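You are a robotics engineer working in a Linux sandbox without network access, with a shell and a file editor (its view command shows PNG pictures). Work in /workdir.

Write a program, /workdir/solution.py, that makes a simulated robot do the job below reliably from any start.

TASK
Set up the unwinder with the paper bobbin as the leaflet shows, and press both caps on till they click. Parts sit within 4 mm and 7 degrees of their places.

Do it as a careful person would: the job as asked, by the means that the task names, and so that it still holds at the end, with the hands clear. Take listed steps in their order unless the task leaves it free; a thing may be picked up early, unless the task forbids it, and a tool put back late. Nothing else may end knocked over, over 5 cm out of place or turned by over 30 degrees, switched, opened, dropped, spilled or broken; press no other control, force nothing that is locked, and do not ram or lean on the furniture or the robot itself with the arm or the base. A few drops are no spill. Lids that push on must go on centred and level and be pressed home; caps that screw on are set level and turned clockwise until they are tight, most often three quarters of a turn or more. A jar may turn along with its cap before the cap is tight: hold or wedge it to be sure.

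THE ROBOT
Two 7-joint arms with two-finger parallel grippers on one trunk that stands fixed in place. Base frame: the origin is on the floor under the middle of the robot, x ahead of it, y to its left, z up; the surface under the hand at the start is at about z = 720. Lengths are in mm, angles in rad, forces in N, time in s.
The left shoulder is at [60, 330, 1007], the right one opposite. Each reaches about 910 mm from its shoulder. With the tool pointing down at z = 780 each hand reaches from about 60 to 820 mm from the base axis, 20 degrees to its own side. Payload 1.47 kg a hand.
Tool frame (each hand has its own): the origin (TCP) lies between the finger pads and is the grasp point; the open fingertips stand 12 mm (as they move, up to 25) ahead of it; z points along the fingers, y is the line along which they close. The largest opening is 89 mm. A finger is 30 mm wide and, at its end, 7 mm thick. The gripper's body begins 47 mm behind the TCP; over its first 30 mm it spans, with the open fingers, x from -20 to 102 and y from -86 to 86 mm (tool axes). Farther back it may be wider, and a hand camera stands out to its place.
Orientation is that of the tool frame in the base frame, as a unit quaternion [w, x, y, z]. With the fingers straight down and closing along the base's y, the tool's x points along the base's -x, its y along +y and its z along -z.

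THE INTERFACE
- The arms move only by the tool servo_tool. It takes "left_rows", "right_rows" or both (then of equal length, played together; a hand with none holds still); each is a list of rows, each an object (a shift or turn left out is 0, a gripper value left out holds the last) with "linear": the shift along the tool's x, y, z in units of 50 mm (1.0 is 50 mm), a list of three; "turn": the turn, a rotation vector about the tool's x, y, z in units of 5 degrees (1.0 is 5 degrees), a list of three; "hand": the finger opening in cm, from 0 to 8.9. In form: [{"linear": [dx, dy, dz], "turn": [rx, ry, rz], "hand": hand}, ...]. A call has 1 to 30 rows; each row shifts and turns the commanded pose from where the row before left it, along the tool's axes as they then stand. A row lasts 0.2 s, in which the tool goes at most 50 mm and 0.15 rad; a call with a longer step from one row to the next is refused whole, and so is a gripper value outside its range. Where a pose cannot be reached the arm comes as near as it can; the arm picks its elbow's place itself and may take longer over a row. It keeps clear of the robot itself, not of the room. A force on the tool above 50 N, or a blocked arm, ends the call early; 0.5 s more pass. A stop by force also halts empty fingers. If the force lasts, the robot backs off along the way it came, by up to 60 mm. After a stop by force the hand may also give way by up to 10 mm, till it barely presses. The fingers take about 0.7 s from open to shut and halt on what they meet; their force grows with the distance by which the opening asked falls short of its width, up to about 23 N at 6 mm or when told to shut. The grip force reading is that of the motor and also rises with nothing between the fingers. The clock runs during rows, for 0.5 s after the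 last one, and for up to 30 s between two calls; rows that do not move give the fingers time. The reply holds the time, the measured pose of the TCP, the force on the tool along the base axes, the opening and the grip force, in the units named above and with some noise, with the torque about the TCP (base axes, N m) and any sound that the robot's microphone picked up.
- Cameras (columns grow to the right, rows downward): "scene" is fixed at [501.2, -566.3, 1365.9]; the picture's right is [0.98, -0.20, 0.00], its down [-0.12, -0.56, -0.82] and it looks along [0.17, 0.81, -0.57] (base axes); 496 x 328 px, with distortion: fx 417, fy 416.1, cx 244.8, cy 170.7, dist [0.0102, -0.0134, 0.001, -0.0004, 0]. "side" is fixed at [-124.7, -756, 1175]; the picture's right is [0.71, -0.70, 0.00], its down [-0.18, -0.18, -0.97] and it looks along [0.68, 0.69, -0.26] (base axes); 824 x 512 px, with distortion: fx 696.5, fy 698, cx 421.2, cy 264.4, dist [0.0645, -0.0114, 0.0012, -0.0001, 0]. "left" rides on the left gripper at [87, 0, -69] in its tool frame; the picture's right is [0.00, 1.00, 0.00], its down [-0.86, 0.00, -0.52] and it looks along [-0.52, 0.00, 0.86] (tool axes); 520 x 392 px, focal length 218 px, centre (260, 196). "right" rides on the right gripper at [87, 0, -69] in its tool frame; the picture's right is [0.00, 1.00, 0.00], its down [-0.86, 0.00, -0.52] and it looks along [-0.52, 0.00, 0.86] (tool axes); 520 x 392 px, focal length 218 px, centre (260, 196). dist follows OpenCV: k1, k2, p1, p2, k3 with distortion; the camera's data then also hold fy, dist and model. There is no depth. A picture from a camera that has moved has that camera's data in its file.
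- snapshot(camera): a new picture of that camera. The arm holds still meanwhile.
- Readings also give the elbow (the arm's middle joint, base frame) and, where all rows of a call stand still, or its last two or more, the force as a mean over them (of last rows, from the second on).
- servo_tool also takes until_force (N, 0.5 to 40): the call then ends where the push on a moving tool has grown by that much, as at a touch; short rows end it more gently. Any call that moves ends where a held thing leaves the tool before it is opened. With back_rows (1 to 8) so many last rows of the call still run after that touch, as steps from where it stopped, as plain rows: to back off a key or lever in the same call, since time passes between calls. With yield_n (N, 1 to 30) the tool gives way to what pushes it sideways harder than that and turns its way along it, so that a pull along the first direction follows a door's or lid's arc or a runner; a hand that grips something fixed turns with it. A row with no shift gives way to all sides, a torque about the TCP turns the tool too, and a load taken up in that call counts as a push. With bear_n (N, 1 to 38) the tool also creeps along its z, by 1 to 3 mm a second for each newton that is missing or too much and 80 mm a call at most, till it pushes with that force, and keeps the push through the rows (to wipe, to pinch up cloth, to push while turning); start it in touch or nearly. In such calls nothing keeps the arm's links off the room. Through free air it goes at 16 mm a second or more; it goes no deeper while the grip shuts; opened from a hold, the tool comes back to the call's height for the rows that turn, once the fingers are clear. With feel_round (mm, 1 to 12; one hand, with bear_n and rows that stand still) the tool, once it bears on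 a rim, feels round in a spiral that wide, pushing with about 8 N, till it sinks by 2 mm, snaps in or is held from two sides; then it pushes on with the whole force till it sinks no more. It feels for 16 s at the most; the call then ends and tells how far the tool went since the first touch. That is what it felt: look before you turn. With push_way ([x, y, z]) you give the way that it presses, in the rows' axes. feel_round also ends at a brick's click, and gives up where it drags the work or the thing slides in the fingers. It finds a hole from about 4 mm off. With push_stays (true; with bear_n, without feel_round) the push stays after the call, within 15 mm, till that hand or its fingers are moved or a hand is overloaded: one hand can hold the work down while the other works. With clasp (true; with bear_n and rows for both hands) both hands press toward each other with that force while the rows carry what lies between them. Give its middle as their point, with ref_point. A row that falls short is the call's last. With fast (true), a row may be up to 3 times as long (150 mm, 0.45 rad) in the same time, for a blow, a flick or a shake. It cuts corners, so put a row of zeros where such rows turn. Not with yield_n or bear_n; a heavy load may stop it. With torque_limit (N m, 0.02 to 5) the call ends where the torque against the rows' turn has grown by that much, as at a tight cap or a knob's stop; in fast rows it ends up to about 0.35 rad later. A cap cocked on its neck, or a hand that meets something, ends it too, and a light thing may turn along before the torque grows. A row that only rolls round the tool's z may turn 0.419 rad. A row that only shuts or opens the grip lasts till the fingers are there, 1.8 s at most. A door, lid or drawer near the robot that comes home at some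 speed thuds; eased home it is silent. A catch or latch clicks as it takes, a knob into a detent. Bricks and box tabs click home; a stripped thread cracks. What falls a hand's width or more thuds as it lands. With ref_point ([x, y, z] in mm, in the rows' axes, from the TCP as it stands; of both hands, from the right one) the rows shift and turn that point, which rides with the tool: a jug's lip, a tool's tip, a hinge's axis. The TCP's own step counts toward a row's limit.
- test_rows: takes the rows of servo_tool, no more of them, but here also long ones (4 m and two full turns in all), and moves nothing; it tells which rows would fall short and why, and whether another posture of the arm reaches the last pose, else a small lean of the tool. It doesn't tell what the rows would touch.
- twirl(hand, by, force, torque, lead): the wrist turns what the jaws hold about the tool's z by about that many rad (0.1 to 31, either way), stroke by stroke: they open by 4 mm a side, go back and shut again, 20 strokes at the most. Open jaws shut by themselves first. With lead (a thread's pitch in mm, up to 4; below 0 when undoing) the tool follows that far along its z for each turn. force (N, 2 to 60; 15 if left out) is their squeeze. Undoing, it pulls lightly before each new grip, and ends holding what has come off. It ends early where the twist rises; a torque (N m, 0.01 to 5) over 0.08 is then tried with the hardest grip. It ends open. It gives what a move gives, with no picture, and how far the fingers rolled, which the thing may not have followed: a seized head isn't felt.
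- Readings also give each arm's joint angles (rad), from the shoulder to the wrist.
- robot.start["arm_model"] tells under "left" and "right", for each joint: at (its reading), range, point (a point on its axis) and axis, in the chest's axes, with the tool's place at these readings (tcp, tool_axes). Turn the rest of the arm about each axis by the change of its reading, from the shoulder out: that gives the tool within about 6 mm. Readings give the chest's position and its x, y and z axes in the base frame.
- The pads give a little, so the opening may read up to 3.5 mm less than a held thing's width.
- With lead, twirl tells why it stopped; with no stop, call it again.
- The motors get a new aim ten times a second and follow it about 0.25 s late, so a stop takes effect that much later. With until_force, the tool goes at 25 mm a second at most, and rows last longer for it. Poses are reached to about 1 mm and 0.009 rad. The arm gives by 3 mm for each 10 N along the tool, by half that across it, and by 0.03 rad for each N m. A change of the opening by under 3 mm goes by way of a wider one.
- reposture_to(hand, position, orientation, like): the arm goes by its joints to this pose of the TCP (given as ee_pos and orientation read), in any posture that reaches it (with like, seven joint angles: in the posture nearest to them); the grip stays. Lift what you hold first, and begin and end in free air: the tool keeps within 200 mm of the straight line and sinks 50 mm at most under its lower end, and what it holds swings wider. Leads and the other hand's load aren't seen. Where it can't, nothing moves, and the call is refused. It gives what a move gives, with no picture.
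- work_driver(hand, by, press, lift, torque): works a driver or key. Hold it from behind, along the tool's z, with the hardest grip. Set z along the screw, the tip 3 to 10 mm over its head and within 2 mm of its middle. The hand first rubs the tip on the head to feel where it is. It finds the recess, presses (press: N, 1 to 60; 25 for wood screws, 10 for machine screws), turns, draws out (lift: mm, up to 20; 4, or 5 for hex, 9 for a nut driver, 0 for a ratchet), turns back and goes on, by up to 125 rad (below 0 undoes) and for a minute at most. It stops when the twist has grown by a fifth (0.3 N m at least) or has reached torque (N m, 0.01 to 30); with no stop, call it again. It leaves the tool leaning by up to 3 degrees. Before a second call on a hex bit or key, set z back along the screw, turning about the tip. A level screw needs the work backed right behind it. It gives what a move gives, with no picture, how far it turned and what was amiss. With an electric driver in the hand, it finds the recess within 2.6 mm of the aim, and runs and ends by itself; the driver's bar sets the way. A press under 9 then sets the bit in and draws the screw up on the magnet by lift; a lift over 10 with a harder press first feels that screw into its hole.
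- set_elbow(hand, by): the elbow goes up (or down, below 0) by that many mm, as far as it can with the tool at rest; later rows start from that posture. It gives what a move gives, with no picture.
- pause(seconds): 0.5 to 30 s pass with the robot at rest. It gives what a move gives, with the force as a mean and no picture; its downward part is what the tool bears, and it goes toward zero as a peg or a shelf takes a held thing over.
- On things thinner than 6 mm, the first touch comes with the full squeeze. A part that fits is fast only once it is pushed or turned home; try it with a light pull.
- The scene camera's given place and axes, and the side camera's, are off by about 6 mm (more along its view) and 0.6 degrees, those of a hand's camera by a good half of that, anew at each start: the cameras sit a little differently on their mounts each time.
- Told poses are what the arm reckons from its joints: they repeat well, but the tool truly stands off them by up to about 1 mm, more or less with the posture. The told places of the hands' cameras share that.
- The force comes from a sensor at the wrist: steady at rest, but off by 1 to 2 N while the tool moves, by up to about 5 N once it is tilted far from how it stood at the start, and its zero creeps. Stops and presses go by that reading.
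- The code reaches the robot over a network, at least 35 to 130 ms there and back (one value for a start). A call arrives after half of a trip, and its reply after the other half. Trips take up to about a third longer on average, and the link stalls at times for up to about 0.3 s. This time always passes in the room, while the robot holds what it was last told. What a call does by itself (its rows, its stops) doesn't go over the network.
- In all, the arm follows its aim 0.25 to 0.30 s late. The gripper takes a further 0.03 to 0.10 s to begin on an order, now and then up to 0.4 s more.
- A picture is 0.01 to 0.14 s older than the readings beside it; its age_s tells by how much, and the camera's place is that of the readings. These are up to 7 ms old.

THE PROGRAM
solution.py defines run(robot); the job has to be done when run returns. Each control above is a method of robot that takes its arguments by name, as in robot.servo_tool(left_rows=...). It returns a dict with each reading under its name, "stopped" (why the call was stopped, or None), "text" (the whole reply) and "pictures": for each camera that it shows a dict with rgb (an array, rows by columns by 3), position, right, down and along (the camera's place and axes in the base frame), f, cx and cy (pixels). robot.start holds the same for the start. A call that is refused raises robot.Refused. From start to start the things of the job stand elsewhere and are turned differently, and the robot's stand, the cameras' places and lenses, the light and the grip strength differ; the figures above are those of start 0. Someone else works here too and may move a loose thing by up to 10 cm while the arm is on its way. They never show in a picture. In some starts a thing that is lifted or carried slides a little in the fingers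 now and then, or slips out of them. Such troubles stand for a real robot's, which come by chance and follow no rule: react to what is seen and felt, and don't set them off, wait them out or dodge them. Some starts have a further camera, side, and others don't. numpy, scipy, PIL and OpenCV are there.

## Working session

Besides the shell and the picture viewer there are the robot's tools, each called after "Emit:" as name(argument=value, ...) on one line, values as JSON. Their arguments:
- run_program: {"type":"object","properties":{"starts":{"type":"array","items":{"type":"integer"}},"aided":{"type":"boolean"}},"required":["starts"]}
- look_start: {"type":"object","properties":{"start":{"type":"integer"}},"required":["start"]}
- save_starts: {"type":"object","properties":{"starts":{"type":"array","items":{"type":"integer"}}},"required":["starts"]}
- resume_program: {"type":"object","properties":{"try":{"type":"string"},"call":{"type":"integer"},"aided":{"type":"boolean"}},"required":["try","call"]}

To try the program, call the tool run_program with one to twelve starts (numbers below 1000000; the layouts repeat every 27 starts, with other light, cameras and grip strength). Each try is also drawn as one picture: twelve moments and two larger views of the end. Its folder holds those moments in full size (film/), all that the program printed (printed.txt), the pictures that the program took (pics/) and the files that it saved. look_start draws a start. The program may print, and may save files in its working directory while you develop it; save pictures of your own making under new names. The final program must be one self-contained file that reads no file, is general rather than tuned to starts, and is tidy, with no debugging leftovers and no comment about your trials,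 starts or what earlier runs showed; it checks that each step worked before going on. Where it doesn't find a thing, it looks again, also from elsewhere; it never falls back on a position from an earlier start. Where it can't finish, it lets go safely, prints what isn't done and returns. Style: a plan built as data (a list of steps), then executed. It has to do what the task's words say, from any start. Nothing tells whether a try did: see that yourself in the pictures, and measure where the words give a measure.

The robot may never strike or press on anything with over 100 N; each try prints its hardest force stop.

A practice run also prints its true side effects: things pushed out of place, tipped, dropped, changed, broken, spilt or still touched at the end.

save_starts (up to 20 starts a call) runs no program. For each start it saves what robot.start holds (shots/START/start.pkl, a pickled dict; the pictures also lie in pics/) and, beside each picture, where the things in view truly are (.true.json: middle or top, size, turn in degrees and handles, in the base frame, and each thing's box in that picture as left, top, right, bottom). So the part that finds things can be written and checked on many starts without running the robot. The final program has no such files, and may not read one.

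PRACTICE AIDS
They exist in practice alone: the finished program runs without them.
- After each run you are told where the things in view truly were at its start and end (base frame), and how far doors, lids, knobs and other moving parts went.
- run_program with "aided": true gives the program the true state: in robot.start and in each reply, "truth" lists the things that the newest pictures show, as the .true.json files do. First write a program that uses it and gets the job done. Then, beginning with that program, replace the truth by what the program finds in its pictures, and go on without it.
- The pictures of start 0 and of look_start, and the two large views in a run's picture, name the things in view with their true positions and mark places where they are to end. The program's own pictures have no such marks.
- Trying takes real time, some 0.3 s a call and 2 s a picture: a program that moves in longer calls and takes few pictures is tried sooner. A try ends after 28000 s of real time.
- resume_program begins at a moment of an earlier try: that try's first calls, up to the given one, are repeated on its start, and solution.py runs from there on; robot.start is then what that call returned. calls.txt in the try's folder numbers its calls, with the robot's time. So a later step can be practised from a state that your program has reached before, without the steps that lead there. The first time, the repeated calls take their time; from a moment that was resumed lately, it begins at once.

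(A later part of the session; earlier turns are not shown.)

View /workdir/m1.png

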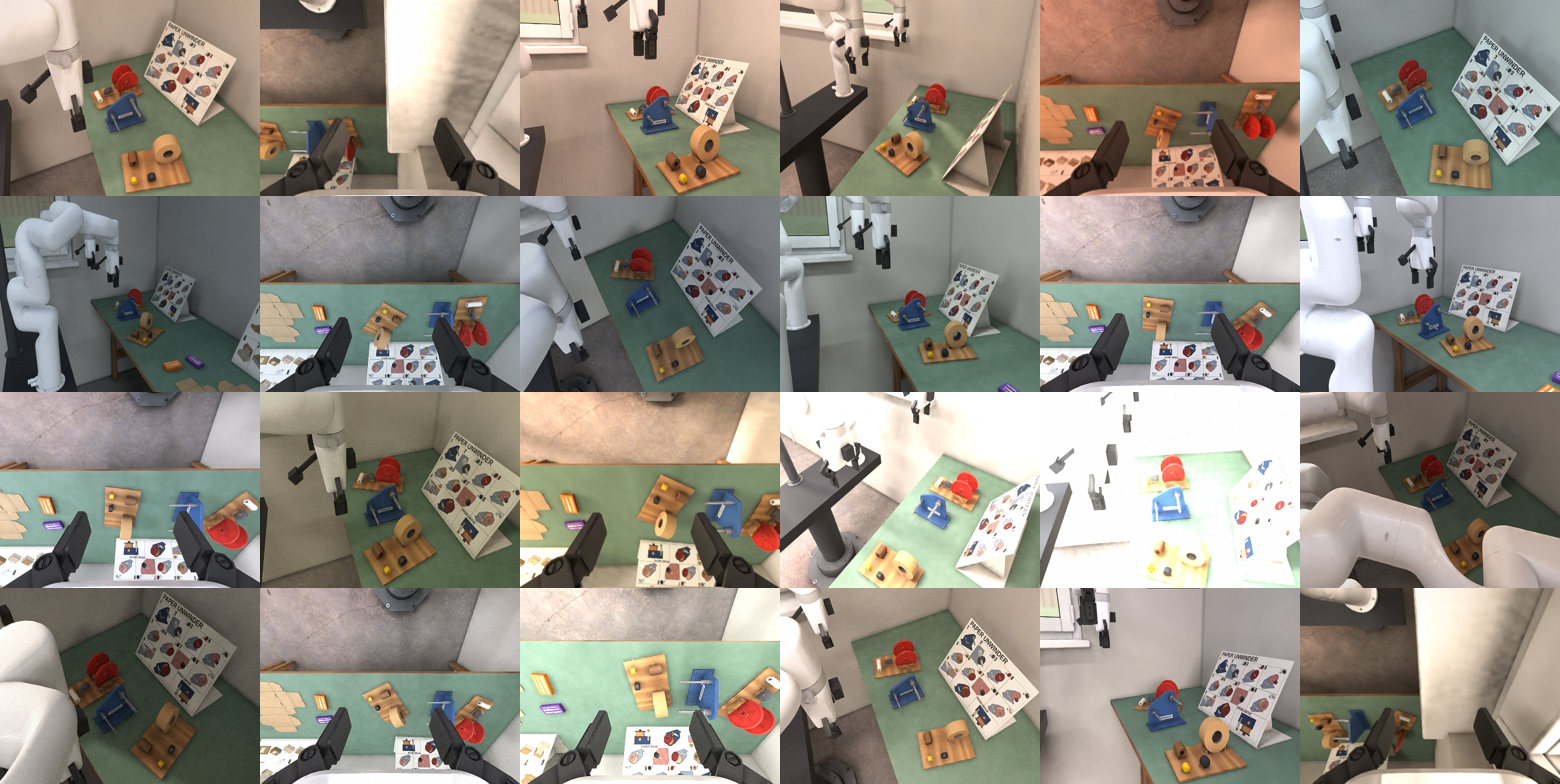

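```bash
cd /workdir && wc -l src/*.py && cat src/a_head.py src/b_things.py src/c_vision.py
```

```text
  168 src/a_head.py
  119 src/b_things.py
  392 src/c_vision.py
  222 src/d_arm.py
  388 src/e_plan.py
  489 src/f_job.py
 1778 total
"""Sets up the paper unwinder as its leaflet shows.

The hand cameras find the stand and the parts by fitting their known outlines to the pictures.
Each part is picked from its tray, measured in the fingers and slid on to its shaft by feel.
Lengths are in mm, forces in N, angles in degrees; poses are 4 x 4 matrices.
"""
import math
from contextlib import suppress
from dataclasses import dataclass, replace
from functools import cached_property, lru_cache
from itertools import islice, product

import cv2
import numpy as np
from scipy.spatial import ConvexHull
from scipy.spatial.transform import Rotation

TABLE = 720.0
TRAY = 727.8


class Trouble(Exception):
    """A step cannot be carried on as it was begun."""


class Lost(Trouble):
    """The part is no longer in the fingers."""


class Refused(Trouble):
    """The robot would not take an order."""


class GiveUp(Exception):
    """Trying again would not help."""


# ---------------------------------------------------------------- poses and shapes

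def shift(x=0.0, y=0.0, z=0.0):
    pose = np.eye(4)
    pose[:3, 3] = x, y, z
    return pose


def turn(x=0.0, y=0.0, z=0.0):
    """The turn by a rotation vector."""
    pose = np.eye(4)
    pose[:3, :3] = cv2.Rodrigues(np.radians(np.array([x, y, z], float)))[0]
    return pose


def nudge(six):
    return shift(*six[:3]) @ turn(*six[3:6])


def standing(x, y, z, yaw, pitch=0.0):
    return shift(x, y, z) @ turn(z=yaw) @ turn(x=pitch)


def place_of(pose):
    """Where a pose is, with the yaw and the pitch of its y axis."""
    x, y, z = pose[:3, 1]
    return np.r_[pose[:3, 3], np.degrees([math.atan2(-x, y), math.atan2(z, math.hypot(x, y))])]


def aligned(pose, other):
    """The pose with the same place and y line that is turned least from the other."""
    axis = other[:3, :3].T @ pose[:3, 1]
    _, _, _, yaw, pitch = place_of(np.outer(np.r_[axis * np.sign(axis[1]), 0], np.ones(4)))
    return shift(*(pose - other)[:3, 3]) @ other @ standing(0, 0, 0, yaw, pitch)


def inverse(pose):
    return np.linalg.inv(pose)


def carry(pose, points):
    return np.asarray(points, float) @ pose[:3, :3].T + pose[:3, 3]


def turn_between(a, b):
    """The rotation vector, in a's axes, that turns a into b."""
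    return Rotation.from_matrix(a[:3, :3].T @ b[:3, :3]).as_rotvec(degrees=True)


def apart(a, b):
    return float(np.linalg.norm(a[:3, 3] - b[:3, 3]))


def between(start, goal, step):
    """Poses at most a step and 7 degrees apart on the straight line after start, up to goal."""
    spin = turn_between(start, goal)
    count = max(1, math.ceil(apart(start, goal) / step), math.ceil(np.linalg.norm(spin) / 7))
    return [shift(*(goal - start)[:3, 3] * share) @ start @ turn(*spin * share)
            for share in np.arange(1, count + 1) / count]


class Solid:
    """The convex hull of some points."""

    def __init__(self, points, shiny=False):
        self.points = np.asarray(points, float)
        self.shiny = shiny
        self.middle = self.points.mean(0)
        self.reach = np.linalg.norm(self.points - self.middle, axis=1).max()
        hull = ConvexHull(self.points)
        faces = hull.equations
        self.planes = np.unique(faces.round(5), axis=0)
        edges = np.array([(*np.delete(corners, k), i, j) for i, corners in enumerate(hull.simplices)
                          for k, j in enumerate(hull.neighbors[i])
                          if i < j and faces[i, :3] @ faces[j, :3] < 1 - 1e-7])
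        self.ends = self.points[edges[:, :2]]
        self.sides = faces[edges[:, 2:]]

    def outline(self, eye):
        """The ends of the edges that make up the outline as seen from eye."""
        facing = self.sides @ np.r_[eye, 1] > 0
        return self.ends[facing[:, 0] != facing[:, 1]]

    def hides(self, eye, points, margin):
        rays, middle = points - eye, self.middle - eye
        if not (np.linalg.norm(np.cross(rays, middle), axis=1) < (self.reach + 2) * np.linalg.norm(rays, axis=1)).any():
            return np.zeros(len(points), bool)
        slope = rays @ self.planes[:, :3].T
        share = (margin - self.planes @ np.r_[eye, 1]) / np.where(slope == 0, 1e-9, slope)
        enters = np.where(slope < 0, share, -np.inf).max(1)
        leaves = np.where(slope >= 0, share, np.inf).min(1)
        return (enters < leaves) & (enters < 1) & (leaves > 0)

    def distance(self, points):
        """About how far the points lie outside; below zero for those inside."""
        return (points @ self.planes[:, :3].T + self.planes[:, 3]).max(1)

    @cached_property
    def skin(self):
        """Points along all edges."""
        points = [np.linspace(a, b, int(np.linalg.norm(b - a) / 8) + 2) for a, b in self.ends]
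        return np.unique(np.concatenate(points).round(3), axis=0)


def rod(x, z, y0, y1, radius, bevel=0.5, shiny=False):
    """A cylinder along y with bevelled ends."""
    angles = (np.arange(48) + 0.5) * np.pi / 24
    rings = [(y0, radius - bevel), (y0 + bevel, radius), (y1 - bevel, radius), (y1, radius - bevel)]
    return Solid([(x + 1.0014 * r * np.cos(a), y, z + 1.0014 * r * np.sin(a)) for y, r in rings for a in angles],
                 shiny)


def slab(corners, y0, y1):
    return Solid([(x, y, z) for y in (y0, y1) for x, z in corners])


def box(x0, x1, y0, y1, z0, z1):
    return slab([(x0, z0), (x1, z0), (x1, z1), (x0, z1)], y0, y1)


def gap(solids, pose, obstacles):
    """About the least distance between solids at a pose and (solid, pose) obstacles; 50 if it is more."""
    least = 50.0
    for other, place in obstacles:
        across = inverse(place) @ pose
        for solid in solids:
            corners = carry(across, solid.points)
            if np.r_[corners.min(0) - other.points.max(0), other.points.min(0) - corners.max(0)].max() < least:
                least = min(least, other.distance(carry(across, solid.skin)).min(),
                            solid.distance(carry(inverse(across), other.skin)).min())
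    return least


# ---------------------------------------------------------------- the things
# The stand's frame: its origin is on the table under the shoulder of the axle, y runs along the
# shafts toward the upright, z is up. A part's frame: its middle, with y along its bore.

@dataclass(frozen=True)
class Shaft:
    x: float
    z: float
    collar_radius: float
    radius: float
    stub_radius: float
    shoulder: float     # y where the collar ends
    step: float         # y where the thin end begins
    tip: float

    def solids(self):
        return [rod(self.x, self.z, self.shoulder, 23.9, self.collar_radius, shiny=True),
                rod(self.x, self.z, self.step, self.shoulder, self.radius, shiny=True),
                rod(self.x, self.z, self.tip, self.step, self.stub_radius, shiny=True)]


AXLE = Shaft(0.0, 105.0, 12.85, 5.9, 4.3, 0.0, -74.2, -84.8)
PIN = Shaft(-92.5, 61.8, 7.8, 4.25, 2.7, -9.4, -72.2, -82.4)
STAND_BODY = [box(-115.4, 59.7, -21.1, 58.6, 0, 6.5),
              slab([(-111.5, 6.5), (50.3, 6.5), (23.5, 119.7), (14.2, 129.2), (-22.1, 129.5), (-108.7, 80.1)],
                   23.9, 33.5)]
STAND = STAND_BODY + AXLE.solids() + PIN.solids()


class Part:
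    """A round part with a bore along its axis. A cap's bore is open toward +y only."""

    def __init__(self, name, colour, diameter, length, bore, bevel, cap=False):
        self.name, self.colour, self.radius, self.length = name, colour, diameter / 2, length
        self.bore, self.cap = bore, cap
        self.solid = rod(0, 0, -length / 2, length / 2, self.radius, bevel)
        self.filling = np.array([(r * math.cos(angle), y * length, r * math.sin(angle))
                                 for r in self.radius * np.array([0.35, 0.6, 0.85]) for y in (-0.38, -0.13, 0.13, 0.38)
                                 for angle in np.arange(0, 6.2, 0.35)])

    def height(self, pitch):
        """How far its middle is above its lowest point."""
        return self.radius * math.cos(math.radians(pitch)) + self.length / 2 * abs(math.sin(math.radians(pitch)))


DISC = Part("brake disc", "grey", 47.8, 9, 13, 0.7)
FLANGE = Part("side flange", "red", 119.8, 9, 13, 0.7)
HUB = Part("wooden hub", "brown", 35.9, 45, 13, 2.0)
BOBBIN = Part("paper bobbin", "tan", 100.3, 44, 37, 0.3)
AXLE_CAP = Part("axle cap", "black", 30, 18, 9, 0.4, cap=True)
ROLLER = Part("guide roller", "white", 24.2, 62.2, 10, 0.5)
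PIN_CAP = Part("pin cap", "yellow", 21, 16, 6, 0.4, cap=True)

# Colours as log(red / green), log(blue / green) and log(green), less those of the table: mean, spread.
COLOURS = {
    "green": ((0.0, 0.0, -0.05), (0.04, 0.04, 0.25)),
    "wood": ((0.48, -0.25, -0.10), (0.035, 0.035, 0.2)),
    "blue": ((-0.25, 0.55, -0.55), (0.2, 0.17, 0.5)),
    "red": ((1.15, 0.0, -0.9), (0.22, 0.15, 0.5)),
    "grey": ((0.17, 0.18, -0.5), (0.05, 0.06, 0.3)),
    "black": ((0.18, 0.18, -0.9), (0.07, 0.08, 0.45)),
    "white": ((0.18, 0.12, 0.45), (0.05, 0.06, 0.22)),
    "tan": ((0.39, -0.20, 0.15), (0.035, 0.04, 0.2)),
    "brown": ((0.49, -0.14, -0.38), (0.05, 0.05, 0.2)),
    "yellow": ((0.35, -1.15, 0.2), (0.08, 0.3, 0.3)),
    "orange": ((0.6, -0.5, 0.0), (0.07, 0.1, 0.22)),
    "purple": ((0.48, 0.7, -0.45), (0.1, 0.15, 0.25)),
}
ALIKE = {"grey": "black", "black": "grey"}


# ---------------------------------------------------------------- the gripper, in the tool's frame

OPEN = 89.0
MOUNT = shift(87, 0, -70) @ turn(y=-31.13) @ turn(z=90)


def fingertip(width):
    """How far the fingertips stand ahead of the tool point: they swing forward as they close."""
    return math.sqrt(55 ** 2 - (width / 2 - 9) ** 2) - 30.0


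@lru_cache
def fingers(width):
    tip, y = fingertip(width), width / 2
    solids = []
    for side in (-1, 1):
        link = [(y + 2, tip - 46), (y + 11, tip - 37), (y + 20, tip - 42), (y + 36, tip - 60), (11, -76), (45, -91)]
        solids += [box(-16, 16, side * y, side * (y + 7), tip - 42, tip),
                   box(-9, 9, side * (y + 6), side * (y + 11.5), tip - 45, tip - 13),
                   Solid([(x, side * a, b) for x in (-18, 18) for a, b in link])]
    return solids


PALM = [Solid([(a * x, b * y, z) for a in (-1, 1) for b in (-1, 1)
               for x, y, z in ((22, 38, -47), (24, 52, -77), (38, 52, -110), (38, 52, -250))])]
BODY = PALM + [box(68, 106, -20, 20, -100, -52), box(-62, -30, -25, 25, -140, -90)]


def hand_points(width):
    return np.concatenate([solid.points for solid in fingers(width) + BODY])


def lowest(tool, width):
    return carry(tool, hand_points(width))[:, 2].min()


def finger_marks(width):
    """Points on clean edges of the open fingers, with the way along each edge and the way out of it."""
    y = width / 2
    edges = [((12, y, 10.0), (-12, y, 10.0), (0, -1, 1), 8),
             ((-13.8, y, 6), (-13.8, y, -16), (-1, -1, 0), 10),
             ((16.5, y + 3.2, 8.85), (16.5, y + 5.6, 8.85), (1, 0, 1), 4),
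             ((16.5, y + 6.86, 6), (16.5, y + 6.86, -4), (1, 1, 0), 8)]
    marks = [np.array([point, np.subtract(b, a) / 20, np.multiply(out, 0.3)]) * (1, side, 1)
             for side in (-1, 1) for a, b, out, count in edges for point in np.linspace(a, b, count)]
    return np.array(marks).transpose(1, 0, 2)


# ---------------------------------------------------------------- seeing

def pixels_at(image, where, how=cv2.INTER_LINEAR):
    where = np.asarray(where, np.float32)
    return cv2.remap(image, where[..., 0], where[..., 1], how, borderMode=cv2.BORDER_REPLICATE)


class View:
    """A hand camera's picture, with the tool's pose and opening at that time."""

    def __init__(self, picture, tool, width, mount=MOUNT, table_colour=None):
        self.tool, self.width, self.mount = tool, width, mount
        self.focal = picture["f"]
        self.centre = np.array([picture["cx"], picture["cy"]]) - 0.5
        self.size = np.array(picture["rgb"].shape[1::-1])
        rgb = cv2.GaussianBlur(picture["rgb"][..., :3].astype(np.float32), (0, 0), 0.6)
        self.channels = rgb @ np.array([[0.3, 0.3, 0.3], [1, -1, 0], [0.5, 0.5, -1]], np.float32).T
        log = np.log(rgb + 6)
        self.tint = np.dstack([log[..., 0] - log[..., 1], log[..., 2] - log[..., 1], log[..., 1]])
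        gripper = np.zeros(rgb.shape[:2], np.uint8)
        for solid in fingers(width) + PALM:
            corners = carry(inverse(mount), solid.skin)
            corners = self.project(corners[corners[:, 2] > 20]).round().astype(np.int32)
            cv2.fillConvexPoly(gripper, cv2.convexHull(corners), 1)
        self.free = (1 - cv2.dilate(gripper, np.ones((5, 5), np.uint8))).astype(np.float32)
        red, blue, _ = cv2.split(self.tint)
        green = (red < -0.06) & (blue < 0) & (red + blue < -0.22) & (self.free > 0)
        enough = green.sum() > 8000 or table_colour is None
        self.table_colour = np.median(self.tint[green], axis=0) if enough else table_colour
        self.maps = {"dark": np.clip(2.2 - 0.45 * np.log(rgb.mean(2) + 10), 0, 1) * 1.5}

    @property
    def camera(self):
        return self.tool @ self.mount

    def project(self, points):
        """Pixels of points given in the camera's frame."""
        return points[..., :2] / np.maximum(points[..., 2:], 1) * self.focal + self.centre

    def inside(self, where):
        return ((where > 4) & (where < self.size - 5)).all(-1)

    def at_height(self, pixel, z):
        eye = self.camera[:3, 3]
        ray = self.camera[:3, :3] @ np.r_[(pixel - self.centre) / self.focal, 1]
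        return eye + ray * (z - eye[2]) / ray[2]

    def colour(self, name):
        """For each pixel, the chance that it has that colour."""
        if name not in self.maps:
            tint = self.tint - self.table_colour
            odds = {}
            for other, (mean, spread) in COLOURS.items():
                squares = (((tint - np.float32(mean)) / np.float32(spread)) ** 2).sum(2)
                odds[other] = (1 + squares / 5) ** -4 / np.float32(np.prod(spread) ** 0.5)
            total = sum(odds.values()) + np.float32(0.005)
            for other in COLOURS:
                self.maps[other] = odds[other] / (total - odds.get(ALIKE.get(other), 0))
        return self.maps[name]

    def edges(self, where, normals, reach, colour=None, brightness=1.0):
        """How far along each normal the edge lies, and how strong it is.

        With a colour it is where that colour ends, otherwise any change, brightness counting as told.
        """
        steps = np.arange(-reach - 1, reach + 1.01, 0.25)
        lines = where[:, None] + steps[:, None] * normals[:, None]
        along = normals[:, None, ::-1] * (1, -1)
        image = self.channels if colour is None else self.colour(colour)
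        profile = sum(pixels_at(image, lines + k * along, cv2.INTER_CUBIC) for k in (-1, 0, 1)) / 3
        change, steps = profile[:, 4:] - profile[:, :-4], steps[2:-2]
        if colour is None:
< truncated lines 370-401 >
...pose in the camera's frame for the unknowns x."""

    def __init__(self, view, solids, colour, seen, others=()):
        self.view, self.solids, self.colour, self.seen = view, solids, colour, seen
        self.screens = [(solid, inverse(view.mount)) for solid in fingers(view.width) + PALM]
        self.screens += [(solid, inverse(view.camera) @ pose) for solid, pose in others]

    def shown(self, points, screens=()):
        """Which points, given in the camera's frame, nothing hides."""
        keep = self.view.inside(self.view.project(points))
        for solid, pose in [*self.screens, *screens]:
            back = inverse(pose)
            keep &= ~solid.hides(back[:3, 3], carry(back, points), 1.0)
        return keep

    def measure(self, x, reach):
        rough, seen, found = reach > 4, self.seen(x), []
        for solid in self.solids:
            if rough and solid.shiny:
                continue
            points, normals = outline_points(self.view, solid, seen, 2.5)
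            keep = self.shown(carry(seen, points), [(other, seen) for other in self.solids if other is not solid])
            found.append(np.c_[points, normals, np.full(len(points), 0.08 if solid.shiny else 0.5)][keep])
        found = np.concatenate(found)
        return found[:, :3], found[:, 3:5], (self.colour if rough else None), found[:, 5]


class FingerOutline:
    """The open fingers in one view. seen(x) gives the tool's pose in the camera's frame."""

    def __init__(self, view, seen):
        self.view, self.seen = view, seen

    def measure(self, x, reach):
        points, along, out = finger_marks(self.view.width)
        flat, ahead, outside = (self.view.project(carry(self.seen(x), points + d)) for d in (0, along, out))
        normals = (ahead - flat)[:, ::-1] * (1, -1)
        normals *= np.sign(((outside - flat) * normals).sum(1, keepdims=True))
        return points, normals / np.linalg.norm(normals, axis=1, keepdims=True), ("dark" if reach > 3 else None), 1.0


def fit(outlines, start, spread, reaches):
    """Changes the unknowns until the outlines lie on the pictures' edges.

    spread tells how well each is known beforehand. Gives them with the share of points that agree.
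    """
    start = np.array(start, float)
    x, pull = start.copy(), (0.6 / np.array(spread, float)) ** 2
    agreeing = []
    for reach in reaches:
        slopes, misses, strengths = [], [], []
        for outline in outlines:
            points, normals, colour, brightness = outline.measure(x, reach)
            if len(points):
                flat, *moved = (outline.view.project(carry(outline.seen(x + step), points))
                                for step in np.r_[[0 * x], 0.01 * np.eye(len(x))])
                miss, strength = outline.view.edges(flat, normals, reach, colour, brightness)
                slopes.append((((np.array(moved) - flat) * normals).sum(2) / 0.01).T)
                misses.append(miss)
                strengths.append(strength)
        if sum(map(len, misses)) < 10:
            return start, 0.0
        slope, miss, strength = map(np.concatenate, (slopes, misses, strengths))
        step = np.zeros(len(x))
        for scale in (reach, reach / 2, reach / 3, reach / 4):
            weight = np.clip(strength / 8, 0, 1) ** 2 / (1 + ((miss - slope @ step) / scale) ** 2) ** 2
            step = np.linalg.solve(slope.T @ (weight[:, None] * slope) + np.diag(pull),
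                                   slope.T @ (weight * miss) - pull * (x - start))
        x = x + step
        agreeing = (np.abs(miss - slope @ step) < 0.8) & (strength > 4)
    return x, float(np.mean(agreeing))


def attitudes(part, widest=90, pitches=(0,)):
    """The yaws and pitches to try in a search for a part."""
    fine = 5 if part.radius > 40 else 9
    return [(yaw, pitch) for pitch in pitches for yaw in
            (np.arange(-widest, widest + 1, fine) if pitch == 0 else np.arange(0, 360 if pitch < 90 else 1, 3 * fine))]


def search(view, part, level, tiles, turns):
    """Likely poses of a part whose lowest point is at a level, turned by one of the (yaw, pitch) pairs.

    tiles are the middles (x, y) of the 40 mm squares to look in.
    """
    colour = cv2.GaussianBlur(view.colour(part.colour), (0, 0), 1.0)
    soft = cv2.GaussianBlur(view.channels, (0, 0), 0.8) * np.float32([0.7, 1, 1])
    back = inverse(view.camera)
    grid = np.array([(x, y, 0) for x in np.arange(-19, 20, 2.5) for y in np.arange(-19, 20, 2.5)])
    patch = cv2.blur(colour * view.free, (7, 7))
    found = []
    for x, y in tiles:
        probes = view.project(carry(back, grid + (x, y, level + part.radius)))[None]
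        if (pixels_at(patch, probes) * view.inside(probes)).max() < 0.2:
            continue
        for yaw, pitch in turns:
            pose = standing(x, y, level + part.height(pitch), yaw, pitch)
            seen = back @ pose
            spacing = (2 * part.radius + part.length) * view.focal / max(seen[2, 3], 50) / 20
            points, normals = outline_points(view, part.solid, seen, spacing)
            flat = view.project(carry(seen, points) + (grid @ back[:3, :3].T)[:, None])
            shown = view.inside(flat) * pixels_at(view.free, flat)
            inner, core = flat - 2.5 * normals, (flat + flat.mean(1, keepdims=True)) / 2
            step = np.linalg.norm(pixels_at(soft, flat - 1.7 * normals) - pixels_at(soft, flat + 1.7 * normals), axis=2)
            merit = (2 * step / (step + 12) + np.sqrt(pixels_at(colour, core) * pixels_at(colour, inner))) / 3
            merit = (merit * shown).sum(1) / np.maximum(shown.sum(1), 0.75 * len(points))
            found.append((merit.max(), shift(*grid[merit.argmax()]) @ pose))
    poses = []
    for _, pose in sorted(found, key=lambda entry: -entry[0]):
        if len(poses) < 10 and all(apart(pose, other) > 8 or abs(pose[:3, 1] @ other[:3, 1]) < 0.94 for other in poses):
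            poses.append(pose)
    return poses


def settle(views, part, pose, others=(), free=False, reaches=(3, 3, 2, 2, 1.5)):
    """The pose of a part that best fits the views near the given one, and how well it fits, up to 1.

    Unless it is free, the part only slides and turns on its level.
    """
    def moved(x):
        return shift(*pose[:3, 3] + x[:3]) @ turn(*x[3:]) @ shift(*-pose[:3, 3]) @ pose

    outlines = [Outline(view, [part.solid], part.colour, lambda x, back=inverse(view.camera): back @ moved(x), others)
                for view in views]
    x, _ = fit(outlines, np.zeros(6), (8, 8, 4, 8, 8, 15) if free else (8, 8, 0.15, 0.01, 0.01, 15), reaches)
    qualities = sorted(support(outline, x) * filled(outline, part, x) for outline in outlines)
    return moved(x), qualities[-2:][0]


def support(outline, x):
    """How well edges bear an outline out on all of its sides, up to 1."""
    points, normals, _, _ = outline.measure(x, 2)
    if len(points) < 10:
        return 0.0
    miss, strength = outline.view.edges(outline.view.project(carry(outline.seen(x), points)), normals, 2, None, 0.7)
    agreement = strength ** 2 / (strength ** 2 + 25) * np.exp(-0.5 * (miss / 0.8) ** 2)
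    main = np.linalg.eigh(normals.T @ normals)[1].T
    weights = np.clip(np.r_[main, -main] @ normals.T - 0.6, 0, 1)
    return float(np.prod((weights @ agreement + 0.03) / (weights.sum(1) + 0.2)) ** 0.35)


def filled(outline, part, x):
    """How well the colour inside a part's outline suits the part, up to 1."""
    points = carry(outline.seen(x), part.filling)
    shown = outline.shown(points)
    if shown.mean() < 0.25:
        return 0.0
    colour = pixels_at(outline.view.colour(part.colour), outline.view.project(points[shown])[None])
    return min(1.0, float(np.sqrt(colour).mean()) / 0.7)


def locate(view, part, level, tiles, turns, others=()):
    """The distinct poses in which a part may rest on a level, with their fit, the best first."""
    found = [settle([view], part, pose, others, free=abs(pose[2, 1]) > 0.1)
             for pose in search(view, part, level, tiles, turns)]
    poses = []
    for pose, quality in sorted(found, key=lambda entry: -entry[1]):
        if all(apart(pose, other) > max(25, 0.8 * part.radius) for other, _ in poses):
            poses.append((pose, quality))
    return poses


def resting(part, pose, level):
    """The nearest pose in which a part rests on its rim or on a face."""
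    x, y, _, yaw, pitch = place_of(pose)
    pitch = 90 * round(pitch / 90)
    return standing(x, y, level + part.height(pitch), yaw, pitch)


def pin_down(views, part, guesses, others):
    """A part's pose from several views and some guesses at it, and how well it fits, up to 1.

    A pose in which it rests level on the table or a tray is preferred to one that fits about as well.
    """
    found = [settle(views, part, guess, others, True, reaches) for guess in guesses
             for reaches in ((3, 3, 3, 2, 2, 1.5), (9, 6, 4, 3, 2, 2, 1.5))]
    pose, best = max(found, key=lambda entry: entry[1])
    roughs = guesses + [rough for rough, quality in found if quality >= 0.6 * best]
    found = [settle(views, part, resting(part, rough, level), others) for rough in roughs
             for level in (TRAY, TABLE) if apart(resting(part, rough, level), rough) < 6]
    return max([(pose, 0.8 * best), *found], key=lambda entry: entry[1])


def round_about(pose):
    return [pose[:2, 3] + (x, y) for x in (-20, 20) for y in (-20, 20)]


def hollowness(view, part, pose):
    """How strongly a view speaks for a cap's hole being in its +y face; below zero if it speaks against."""
    eye = carry(inverse(pose), view.camera[:3, 3])
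    rings = [[(r * math.cos(angle), math.copysign(part.length / 2, eye[1]), r * math.sin(angle))
              for angle in np.arange(0, 6.2, 0.4)] for r in part.radius * np.array([0.06, 0.16, 0.26, 0.62])]
    flat = view.project(carry(inverse(view.camera) @ pose, rings))
    *middle, rest = pixels_at(view.tint, flat)[..., 2]
    darker = min(np.percentile(np.median(rest) - np.array(middle), 85), 0.6)
    return float((darker - 0.15) * (eye[1] / np.linalg.norm(eye)) ** 3 * pixels_at(view.free, flat).min())


def right_way_round(views, part, pose):
    """The pose, turned end for end if the views show that a cap's hole is in its other face."""
    wrong = part.cap and sum(hollowness(view, part, pose) for view in views) < -0.005
    return pose @ turn(z=180) if wrong else pose


def silhouette(view, solid, pose):
    flat = view.project(carry(inverse(view.camera) @ pose, solid.points))
    mask = np.zeros(view.free.shape, np.uint8)
    return cv2.fillConvexPoly(mask, cv2.convexHull(np.clip(16 * flat, -1e5, 1e5).astype(np.int32)), 1, shift=4)


def stand_guess(view):
    """The stand's rough place (x, y, z, yaw) from the largest blue patch, or None."""
    blue = view.colour("blue") * view.free
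    count, _, stats, middles = cv2.connectedComponentsWithStats((blue > 0.5).astype(np.uint8))
    if count < 2 or stats[1:, 4].max() < 600:
        return None
    middle = view.at_height(middles[1 + stats[1:, 4].argmax()], TABLE + 30)
    gain = (blue - 0.4) * view.free

    def merit(place):
        return gain[sum(silhouette(view, solid, standing(*place)) for solid in STAND_BODY) > 0].sum()

    def climb(place):
        for size in (8, 4, 2, 1):
            steps = [sign * size * axis for axis in np.eye(4)[[0, 1, 3]] for sign in (-1, 1)]
            while merit(better := max((place + step for step in steps), key=merit)) > merit(place):
                place = better
        return place

    return max((climb(np.array([middle[0] + 25, middle[1] - 20, TABLE, yaw])) for yaw in (-40, 0, 40)), key=merit)


def calibrate(views, place):
    """The stand's place and the camera's true mount from several views of the stand and the fingers."""
    outlines = []
    for view in views:
        outlines.append(FingerOutline(view, lambda x: inverse(MOUNT @ nudge(x[4:]))))
        outlines.append(Outline(view, STAND, "blue", lambda x, tool=view.tool:
                                inverse(tool @ MOUNT @ nudge(x[4:])) @ standing(*x[:4])))
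    x, share = fit(outlines, np.r_[place, np.zeros(6)], (30, 30, 0.4, 10, 2, 2, 3, 0.12, 0.12, 0.12),
                   (16, 16, 12, 8, 6, 4, 3, 2, 2, 2))
    return x[:4], MOUNT @ nudge(x[4:]), share


def wall_beside(view, stand):
    """The y at which the table ends on the left of the stand, or as far as it is seen."""
    ys = np.arange(stand[1, 3] + 100, stand[1, 3] + 800, 4)
    points = np.array([(x, y, TABLE) for y in ys for x in stand[0, 3] + np.arange(-120, 180, 10)])
    flat = view.project(carry(inverse(view.camera), points)).reshape(len(ys), -1, 2)
    green = (pixels_at(view.colour("green"), flat) * view.inside(flat)).mean(1)
    return float(ys[np.cumsum(green - 0.3).argmax()])


def refit(view, part, pose, spread, starts, others=()):
    """A part's pose near the given one, tried from several nudges of it, and how well it fits, up to 1."""
    outline = Outline(view, [part.solid], part.colour, lambda x: inverse(view.camera) @ pose @ nudge(x), others)
    found = []
    for start in starts:
        x, _ = fit([outline], start, spread, (4, 4, 3, 2, 2, 1.5))
        found.append((support(outline, x) * filled(outline, part, x), x))
    quality, x = max(found, key=lambda entry: entry[0] / (1 + np.abs(entry[1]).sum() / 100))
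    return pose @ nudge(x), quality


def seen_in_hand(view, part, expected, on_faces, others):
    """The pose of a held part that may have slid from the expected one, and how well it fits, up to 1."""
    if on_faces:
        pace = min(5.5, part.radius / 5)
        slides = [(pace * x, 0, pace * z, 0, 0, 0) for x in range(-3, 4) for z in range(-3, 2)]
        return refit(view, part, expected, (3, 0.5, 3, 1, 0.01, 1), [np.zeros(6), *slides], others)
    tips, spread = ((0,), 0.3) if part.cap else ((-20, -10, 0, 10, 20), 4)
    slides = [(0, y, z, tip, 0, 0) for y in (-4, 0, 4) for z in (-9, -6, -3, 0) for tip in tips]
    seen, quality = refit(view, part, expected, (0.4, 3, 3, spread, 0.01, 1), slides, others)
    # One view tells distance poorly, and a part does not slide along its level axis.
    ray, axis = (seen - view.camera)[:3, 3], expected[:3, 1]
    return shift(*-ray * ((seen - expected)[:3, 3] @ axis) / (ray @ axis)) @ seen, quality


def bare_spots(view, spots, radius, part, pose):
    """The spots (x, y) round which nothing but the table is seen, or a part that lies flat on it."""
    bare = view.colour("green") * view.free
    if apart(resting(part, pose, TABLE), pose) < 2:
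        bare = np.maximum(bare, cv2.dilate(silhouette(view, part.solid, pose), np.ones((7, 7), np.uint8)))
    disc = np.array([(r * math.cos(a), r * math.sin(a), TABLE) for r in np.linspace(0, radius, 6) for a in np.arange(0, 6.3, 0.2)])
    flat = view.project(carry(inverse(view.camera), [disc + (x, y, 0) for x, y in spots]))
    shares = (pixels_at(bare, flat) * view.inside(flat) > 0.3).mean(1)
    return [spot for spot, share in zip(spots, shares) if share > 0.985]
```

```bash
cd /workdir && sed -n 60,120p src/c_vision.py; cat src/d_arm.py
```

```text
                self.maps[other] = odds[other] / (total - odds.get(ALIKE.get(other), 0))
        return self.maps[name]

    def edges(self, where, normals, reach, colour=None, brightness=1.0):
        """How far along each normal the edge lies, and how strong it is.

        With a colour it is where that colour ends, otherwise any change, brightness counting as told.
        """
        steps = np.arange(-reach - 1, reach + 1.01, 0.25)
        lines = where[:, None] + steps[:, None] * normals[:, None]
        along = normals[:, None, ::-1] * (1, -1)
        image = self.channels if colour is None else self.colour(colour)
        profile = sum(pixels_at(image, lines + k * along, cv2.INTER_CUBIC) for k in (-1, 0, 1)) / 3
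        change, steps = profile[:, 4:] - profile[:, :-4], steps[2:-2]
        if colour is None:
            change[..., 0] *= np.reshape(brightness, (-1, 1))
            change = np.linalg.norm(change, axis=2)
        else:
            change = 50 * np.maximum(-change, 0)
        peaks = (change[:, 1:-1] >= change[:, :-2]) & (change[:, 1:-1] > change[:, 2:])
        merit = peaks * np.sqrt(change[:, 1:-1]) * np.exp(-0.5 * (steps[1:-1] / reach) ** 2)
        best, rows = merit.argmax(1) + 1, np.arange(len(where))
        before, top, after = (change[rows, best + k] for k in (-1, 0, 1))
        between = np.clip(0.5 * (before - after) / np.minimum(before - 2 * top + after, -1e-6), -1, 1)
        return steps[best] + 0.25 * between, np.where(merit.max(1) > 0, top, 0)


def outline_points(view, solid, seen, spacing):
    """Points of a solid's outline, in its own frame, and their outward normals in the picture.

    seen is the solid's pose in the camera's frame.
    """
    ends = solid.outline(inverse(seen)[:3, 3])
    flat = view.project(carry(seen, ends))
    ways = flat[:, 1] - flat[:, 0]
    lengths = np.clip(np.linalg.norm(ways, axis=1), 1e-6, 900)
    run = np.cumsum(lengths)
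    marks = np.arange(spacing / 2, run[-1] if len(run) else 0, spacing)
    i = np.searchsorted(run, marks)
    points = ends[i, 1] + ((run[i] - marks) / lengths[i])[:, None] * (ends[i, 0] - ends[i, 1])
    normals = ways[i, ::-1] * (1, -1) / np.linalg.norm(ways[i], axis=1, keepdims=True)
    outward = flat[i, 0] - flat.mean((0, 1))
    return points, normals * np.sign((outward * normals).sum(1, keepdims=True))


class Outline:
    """Some solids in one view. seen(x) gives their pose in the camera's frame for the unknowns x."""

    def __init__(self, view, solids, colour, seen, others=()):
        self.view, self.solids, self.colour, self.seen = view, solids, colour, seen
        self.screens = [(solid, inverse(view.mount)) for solid in fingers(view.width) + PALM]
        self.screens += [(solid, inverse(view.camera) @ pose) for solid, pose in others]

    def shown(self, points, screens=()):
        """Which points, given in the camera's frame, nothing hides."""
        keep = self.view.inside(self.view.project(points))
        for solid, pose in [*self.screens, *screens]:
            back = inverse(pose)
            keep &= ~solid.hides(back[:3, 3], carry(back, points), 1.0)
        return keep



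# ---------------------------------------------------------------- the arms

DOWN = turn(x=180)


def facing(tilt, yaw=0.0):
    """The tool's turn with the camera on the far side and the fingers tilted away from the robot."""
    return turn(z=yaw) @ turn(y=-tilt) @ DOWN


def looking(target, distance, tool_turn):
    """The tool's pose with which the camera looks at a point from that far."""
    return shift(*np.subtract(target, carry(tool_turn @ MOUNT, (0, 0, distance)))) @ tool_turn


def bearing(tool):
    """The tool's turn as a tilt away from straight down (about x and y) and a twist of the wrist."""
    axis = np.cross((0, 0, -1), tool[:3, 2])
    tilt = axis * math.degrees(math.atan2(np.linalg.norm(axis), -tool[2, 2])) / max(np.linalg.norm(axis), 1e-9)
    return np.r_[tilt[:2], place_of(turn(*-tilt) @ tool @ DOWN)[3]]


def handy(tool):
    """Whether the fingers point downward and the wrist is well short of the end of its twist."""
    return tool[2, 2] < -0.33 and abs(bearing(tool)[2]) < 140


def halfway(a, b):
    """The pose between two tool poses, on the side on which the wrist can twist from one to the other."""
    x, y, twist = (bearing(a) + bearing(b)) / 2
    return shift(*(a + b)[:3, 3] / 2) @ turn(x, y) @ turn(z=twist) @ DOWN


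def raised(pose, z):
    return shift(z=max(0.0, z - pose[2, 3])) @ pose


class Linkage:
    """An arm's joints, as the robot describes them."""

    def __init__(self, start, side):
        model = start["arm_model"][side]
        chest, tool = shift(*start["chest position"]), shift(*model["tcp"])
        chest[:3, :3] = Rotation.from_matrix(np.transpose(start["chest axes"])).as_matrix()
        tool[:3, :3] = Rotation.from_matrix(np.transpose(model["tool_axes"])).as_matrix()
        self.at, self.limits, self.tool = np.array(model["at"]), np.array(model["range"]), chest @ tool
        self.points = carry(chest, model["point"])
        self.axes = np.array(model["axis"]) @ chest[:3, :3].T
        self.widest = math.inf      # the y that no joint may pass

    def forward(self, joints):
        """The tool's pose, how it changes with each joint, and where the joints are."""
        pose, points, axes = np.eye(4), [], []
        for point, axis, angle in zip(self.points, self.axes, np.degrees(joints - self.at)):
            points.append(carry(pose, point))
            axes.append(pose[:3, :3] @ axis)
            pose = pose @ shift(*point) @ turn(*axis * angle) @ shift(*-point)
        tool = pose @ self.tool
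        return tool, np.c_[np.cross(axes, tool[:3, 3] - points) / 300, axes].T, np.array(points)

    def spans(self, pose):
        """Whether the arm is long enough for a pose."""
        x, y, z = carry(inverse(self.tool), self.points[5])
        length = sum(math.dist(self.points[3], self.points[k]) for k in (1, 5)) + math.hypot(x, y)
        return math.dist(carry(pose, (0, 0, z)), self.points[1]) < length

    def solve(self, pose):
        """Joint angles for a pose, with the elbow up, and the arm's play there: 0 if it is out of reach."""
        x, y, _ = pose[:3, 3] - self.points[0]
        joints = np.array([math.atan2(y, x) * self.axes[0, 2], 0.6, 0, 1.4, 0, 1.0, 0])
        low, high = self.limits.T
        for count in range(60):
            tool, slopes, points = self.forward(joints)
            miss = np.r_[(pose - tool)[:3, 3] / 300, tool[:3, :3] @ np.radians(turn_between(tool, pose))]
            undo = slopes.T @ np.linalg.inv(slopes @ slopes.T + (1e-4 + 0.02 * miss @ miss) * np.eye(6))
            twist = joints * (0, 0, 0.5, 0, 0.25, 0, 0.1) * (count < 40)
            change = undo @ miss - (np.eye(7) - undo @ slopes) @ twist
            joints = np.clip(joints + change / max(1, np.abs(change).max() / 0.4), low, high)
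            if np.abs(change).max() < 1e-3:
                break
        if np.linalg.norm(miss) > 0.005:
            return joints, 0.0
        stretch = np.linalg.svd(slopes, compute_uv=False)[-1]
        return joints, float(min(stretch / 0.2, (joints - low).min() / 0.4, (high - joints).min() / 0.4,
                                 (self.widest - points[:, 1].max()) / 20))

    def play(self, *poses):
        """The least play at some poses, up to 1."""
        least = 1.0
        for pose in poses:
            least = min(least, self.solve(pose)[1]) if least > 0 else 0.0
        return least


class Arm:
    """One arm with its gripper and camera. aim is the pose that it was last told to take."""

    def __init__(self, robot, side):
        self.robot, self.side = robot, side
        self.linkage = Linkage(robot.start, side)
        self.mount, self.table_colour = MOUNT, None
        self.stand = None       # the stand's pose as this arm finds it
        self.clicked = False
        self.read(robot.start)
        self.aim = self.pose

    def read(self, reply):
        w, x, y, z = reply[f"{self.side}_orientation"]
        self.pose = shift(*reply[f"{self.side}_ee_pos"])
        self.pose[:3, :3] = Rotation.from_quat([x, y, z, w]).as_matrix()
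        self.force = np.array(reply[f"{self.side}_ft_force"])
        self.width = reply[f"{self.side}_gripper_width"]
        self.elbow = np.array(reply[f"{self.side}_elbow"])
        self.joints = np.array(reply[f"{self.side}_joint angles"])  #dbg
        self.stopped = reply["stopped"]
        self.clicked |= any(line.startswith("heard") and ("snap" in line or "click" in line)
                            for line in reply["text"].splitlines())
        log_reply(self, reply)  #dbg

    def order(self, control, **arguments):
        try:
            self.read(control(**arguments))
        except self.robot.Refused as refusal:
            raise Refused(f"the {self.side} arm refused: {refusal}") from refusal

    def line(self, poses, step):
        """Poses at most a step apart on straight lines from the aim through the given ones."""
        return [pose for start, goal in zip([self.aim, *poses], poses) for pose in between(start, goal, step)]

    def play(self, path, opening=None, **options):
        """Takes one row to each pose. Tells whether the arm got through without a stop."""
        for first in range(0, len(path), 30):
            poses = [self.aim] + path[first:first + 30]
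            rows = [{"linear": ((inverse(a) @ b)[:3, 3] / 50).tolist(), "turn": (turn_between(a, b) / 5).tolist()}
                    for a, b in zip(poses, poses[1:])]
            if opening is not None and first == 0:
                rows[0]["hand"] = min(opening, OPEN) / 10
            self.order(self.robot.servo_tool, **{f"{self.side}_rows": rows}, **options)
            self.aim = self.pose if self.stopped else poses[-1]
            if self.stopped:
                if "left the tool" in self.stopped:
                    self.rest()
                    self.aim = self.pose
                    raise Lost("it slipped out of the fingers")
                return False
        return True

    def move(self, *poses, step=35.0, opening=None):
        """Goes through free air on straight lines and comes to rest."""
        goal = poses[-1]
        if not self.play(self.line(poses, step) + [goal] * 2, opening):
            raise Trouble(f"the {self.side} arm was {self.stopped}")
        if apart(self.pose, goal) > 2.5: note('not arrived', self.pose[:3, 3] - goal[:3, 3], turn_between(self.pose, goal))  #dbg
        if apart(self.pose, goal) > 8 or np.linalg.norm(turn_between(self.pose, goal)) > 5:
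            self.ease_off()
            self.aim = self.pose
            raise Trouble(f"the {self.side} arm did not get where it was sent")

    def ease_off(self):
        """Takes the aim back to where the hand is, so that it presses on nothing."""
        self.play(self.line([self.pose], 35) + [self.pose])

    def overhead(self, pose, z):
        """The pose raised to that height, and drawn in toward the shoulder if it is out of reach there."""
        above = raised(pose, z)
        inward = np.r_[self.linkage.points[0, :2] - pose[:2, 3], 0]
        options = [shift(*inward * share) @ above for share in np.arange(0, 0.25, 0.025)]
        return next((option for option in options if self.linkage.play(option) > 0.5), above)

    def swing(self, pose):
        """Goes by the joints to a pose high in free air, and takes the elbow-up posture there."""
        x, y, z, w = Rotation.from_matrix(pose[:3, :3]).as_quat().tolist()
        try:
            self.order(self.robot.reposture_to, hand=self.side, position=pose[:3, 3].tolist(), orientation=[w, x, y, z],
                       like=self.linkage.solve(pose)[0].tolist())
        except Refused:
            note('refused')  #dbg
            self.move(pose)
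        self.aim = self.pose if self.stopped else pose
        if self.stopped:
            raise Trouble(f"the {self.side} arm was {self.stopped}")

    def lift_elbow(self):
        """Brings the elbow back up if it has sunk toward the trunk."""
        if self.elbow[2] < self.linkage.points[0, 2] + 50:
            with suppress(Refused):
                self.order(self.robot.set_elbow, hand=self.side, by=300)
            self.aim = self.pose

    def feel(self, pose, force, step=1.0):
        """Creeps toward a pose till it meets that force, and eases off. Gives how far short of the pose it ends.

        The arm is soft: to press with a force, it must aim about 1 mm past the touch for each N.
        """
        if self.play(self.line([pose], step) + [pose], until_force=force) and apart(self.pose, pose) > 2:
            self.ease_off()
        return apart(self.pose, pose)

    def along(self, distance):
        """The aim, moved along the shafts."""
        return shift(*self.stand[:3, 1] * distance) @ self.aim

    def push(self, distance, force, step):
        return self.feel(self.along(distance), force, step)

    def rest(self):
        self.play([self.aim] * 3)

    def grip(self, opening):
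        self.play([self.aim], opening)

    def retreat(self, distance):
        self.move(self.aim @ shift(z=-distance), step=10)

    def look(self):
        picture = self.robot.snapshot(camera=self.side)
        log_view(self, picture)  #dbg
        view = View(picture["pictures"][self.side], self.pose, self.width, self.mount, self.table_colour)
        self.table_colour = view.table_colour
        return view
```

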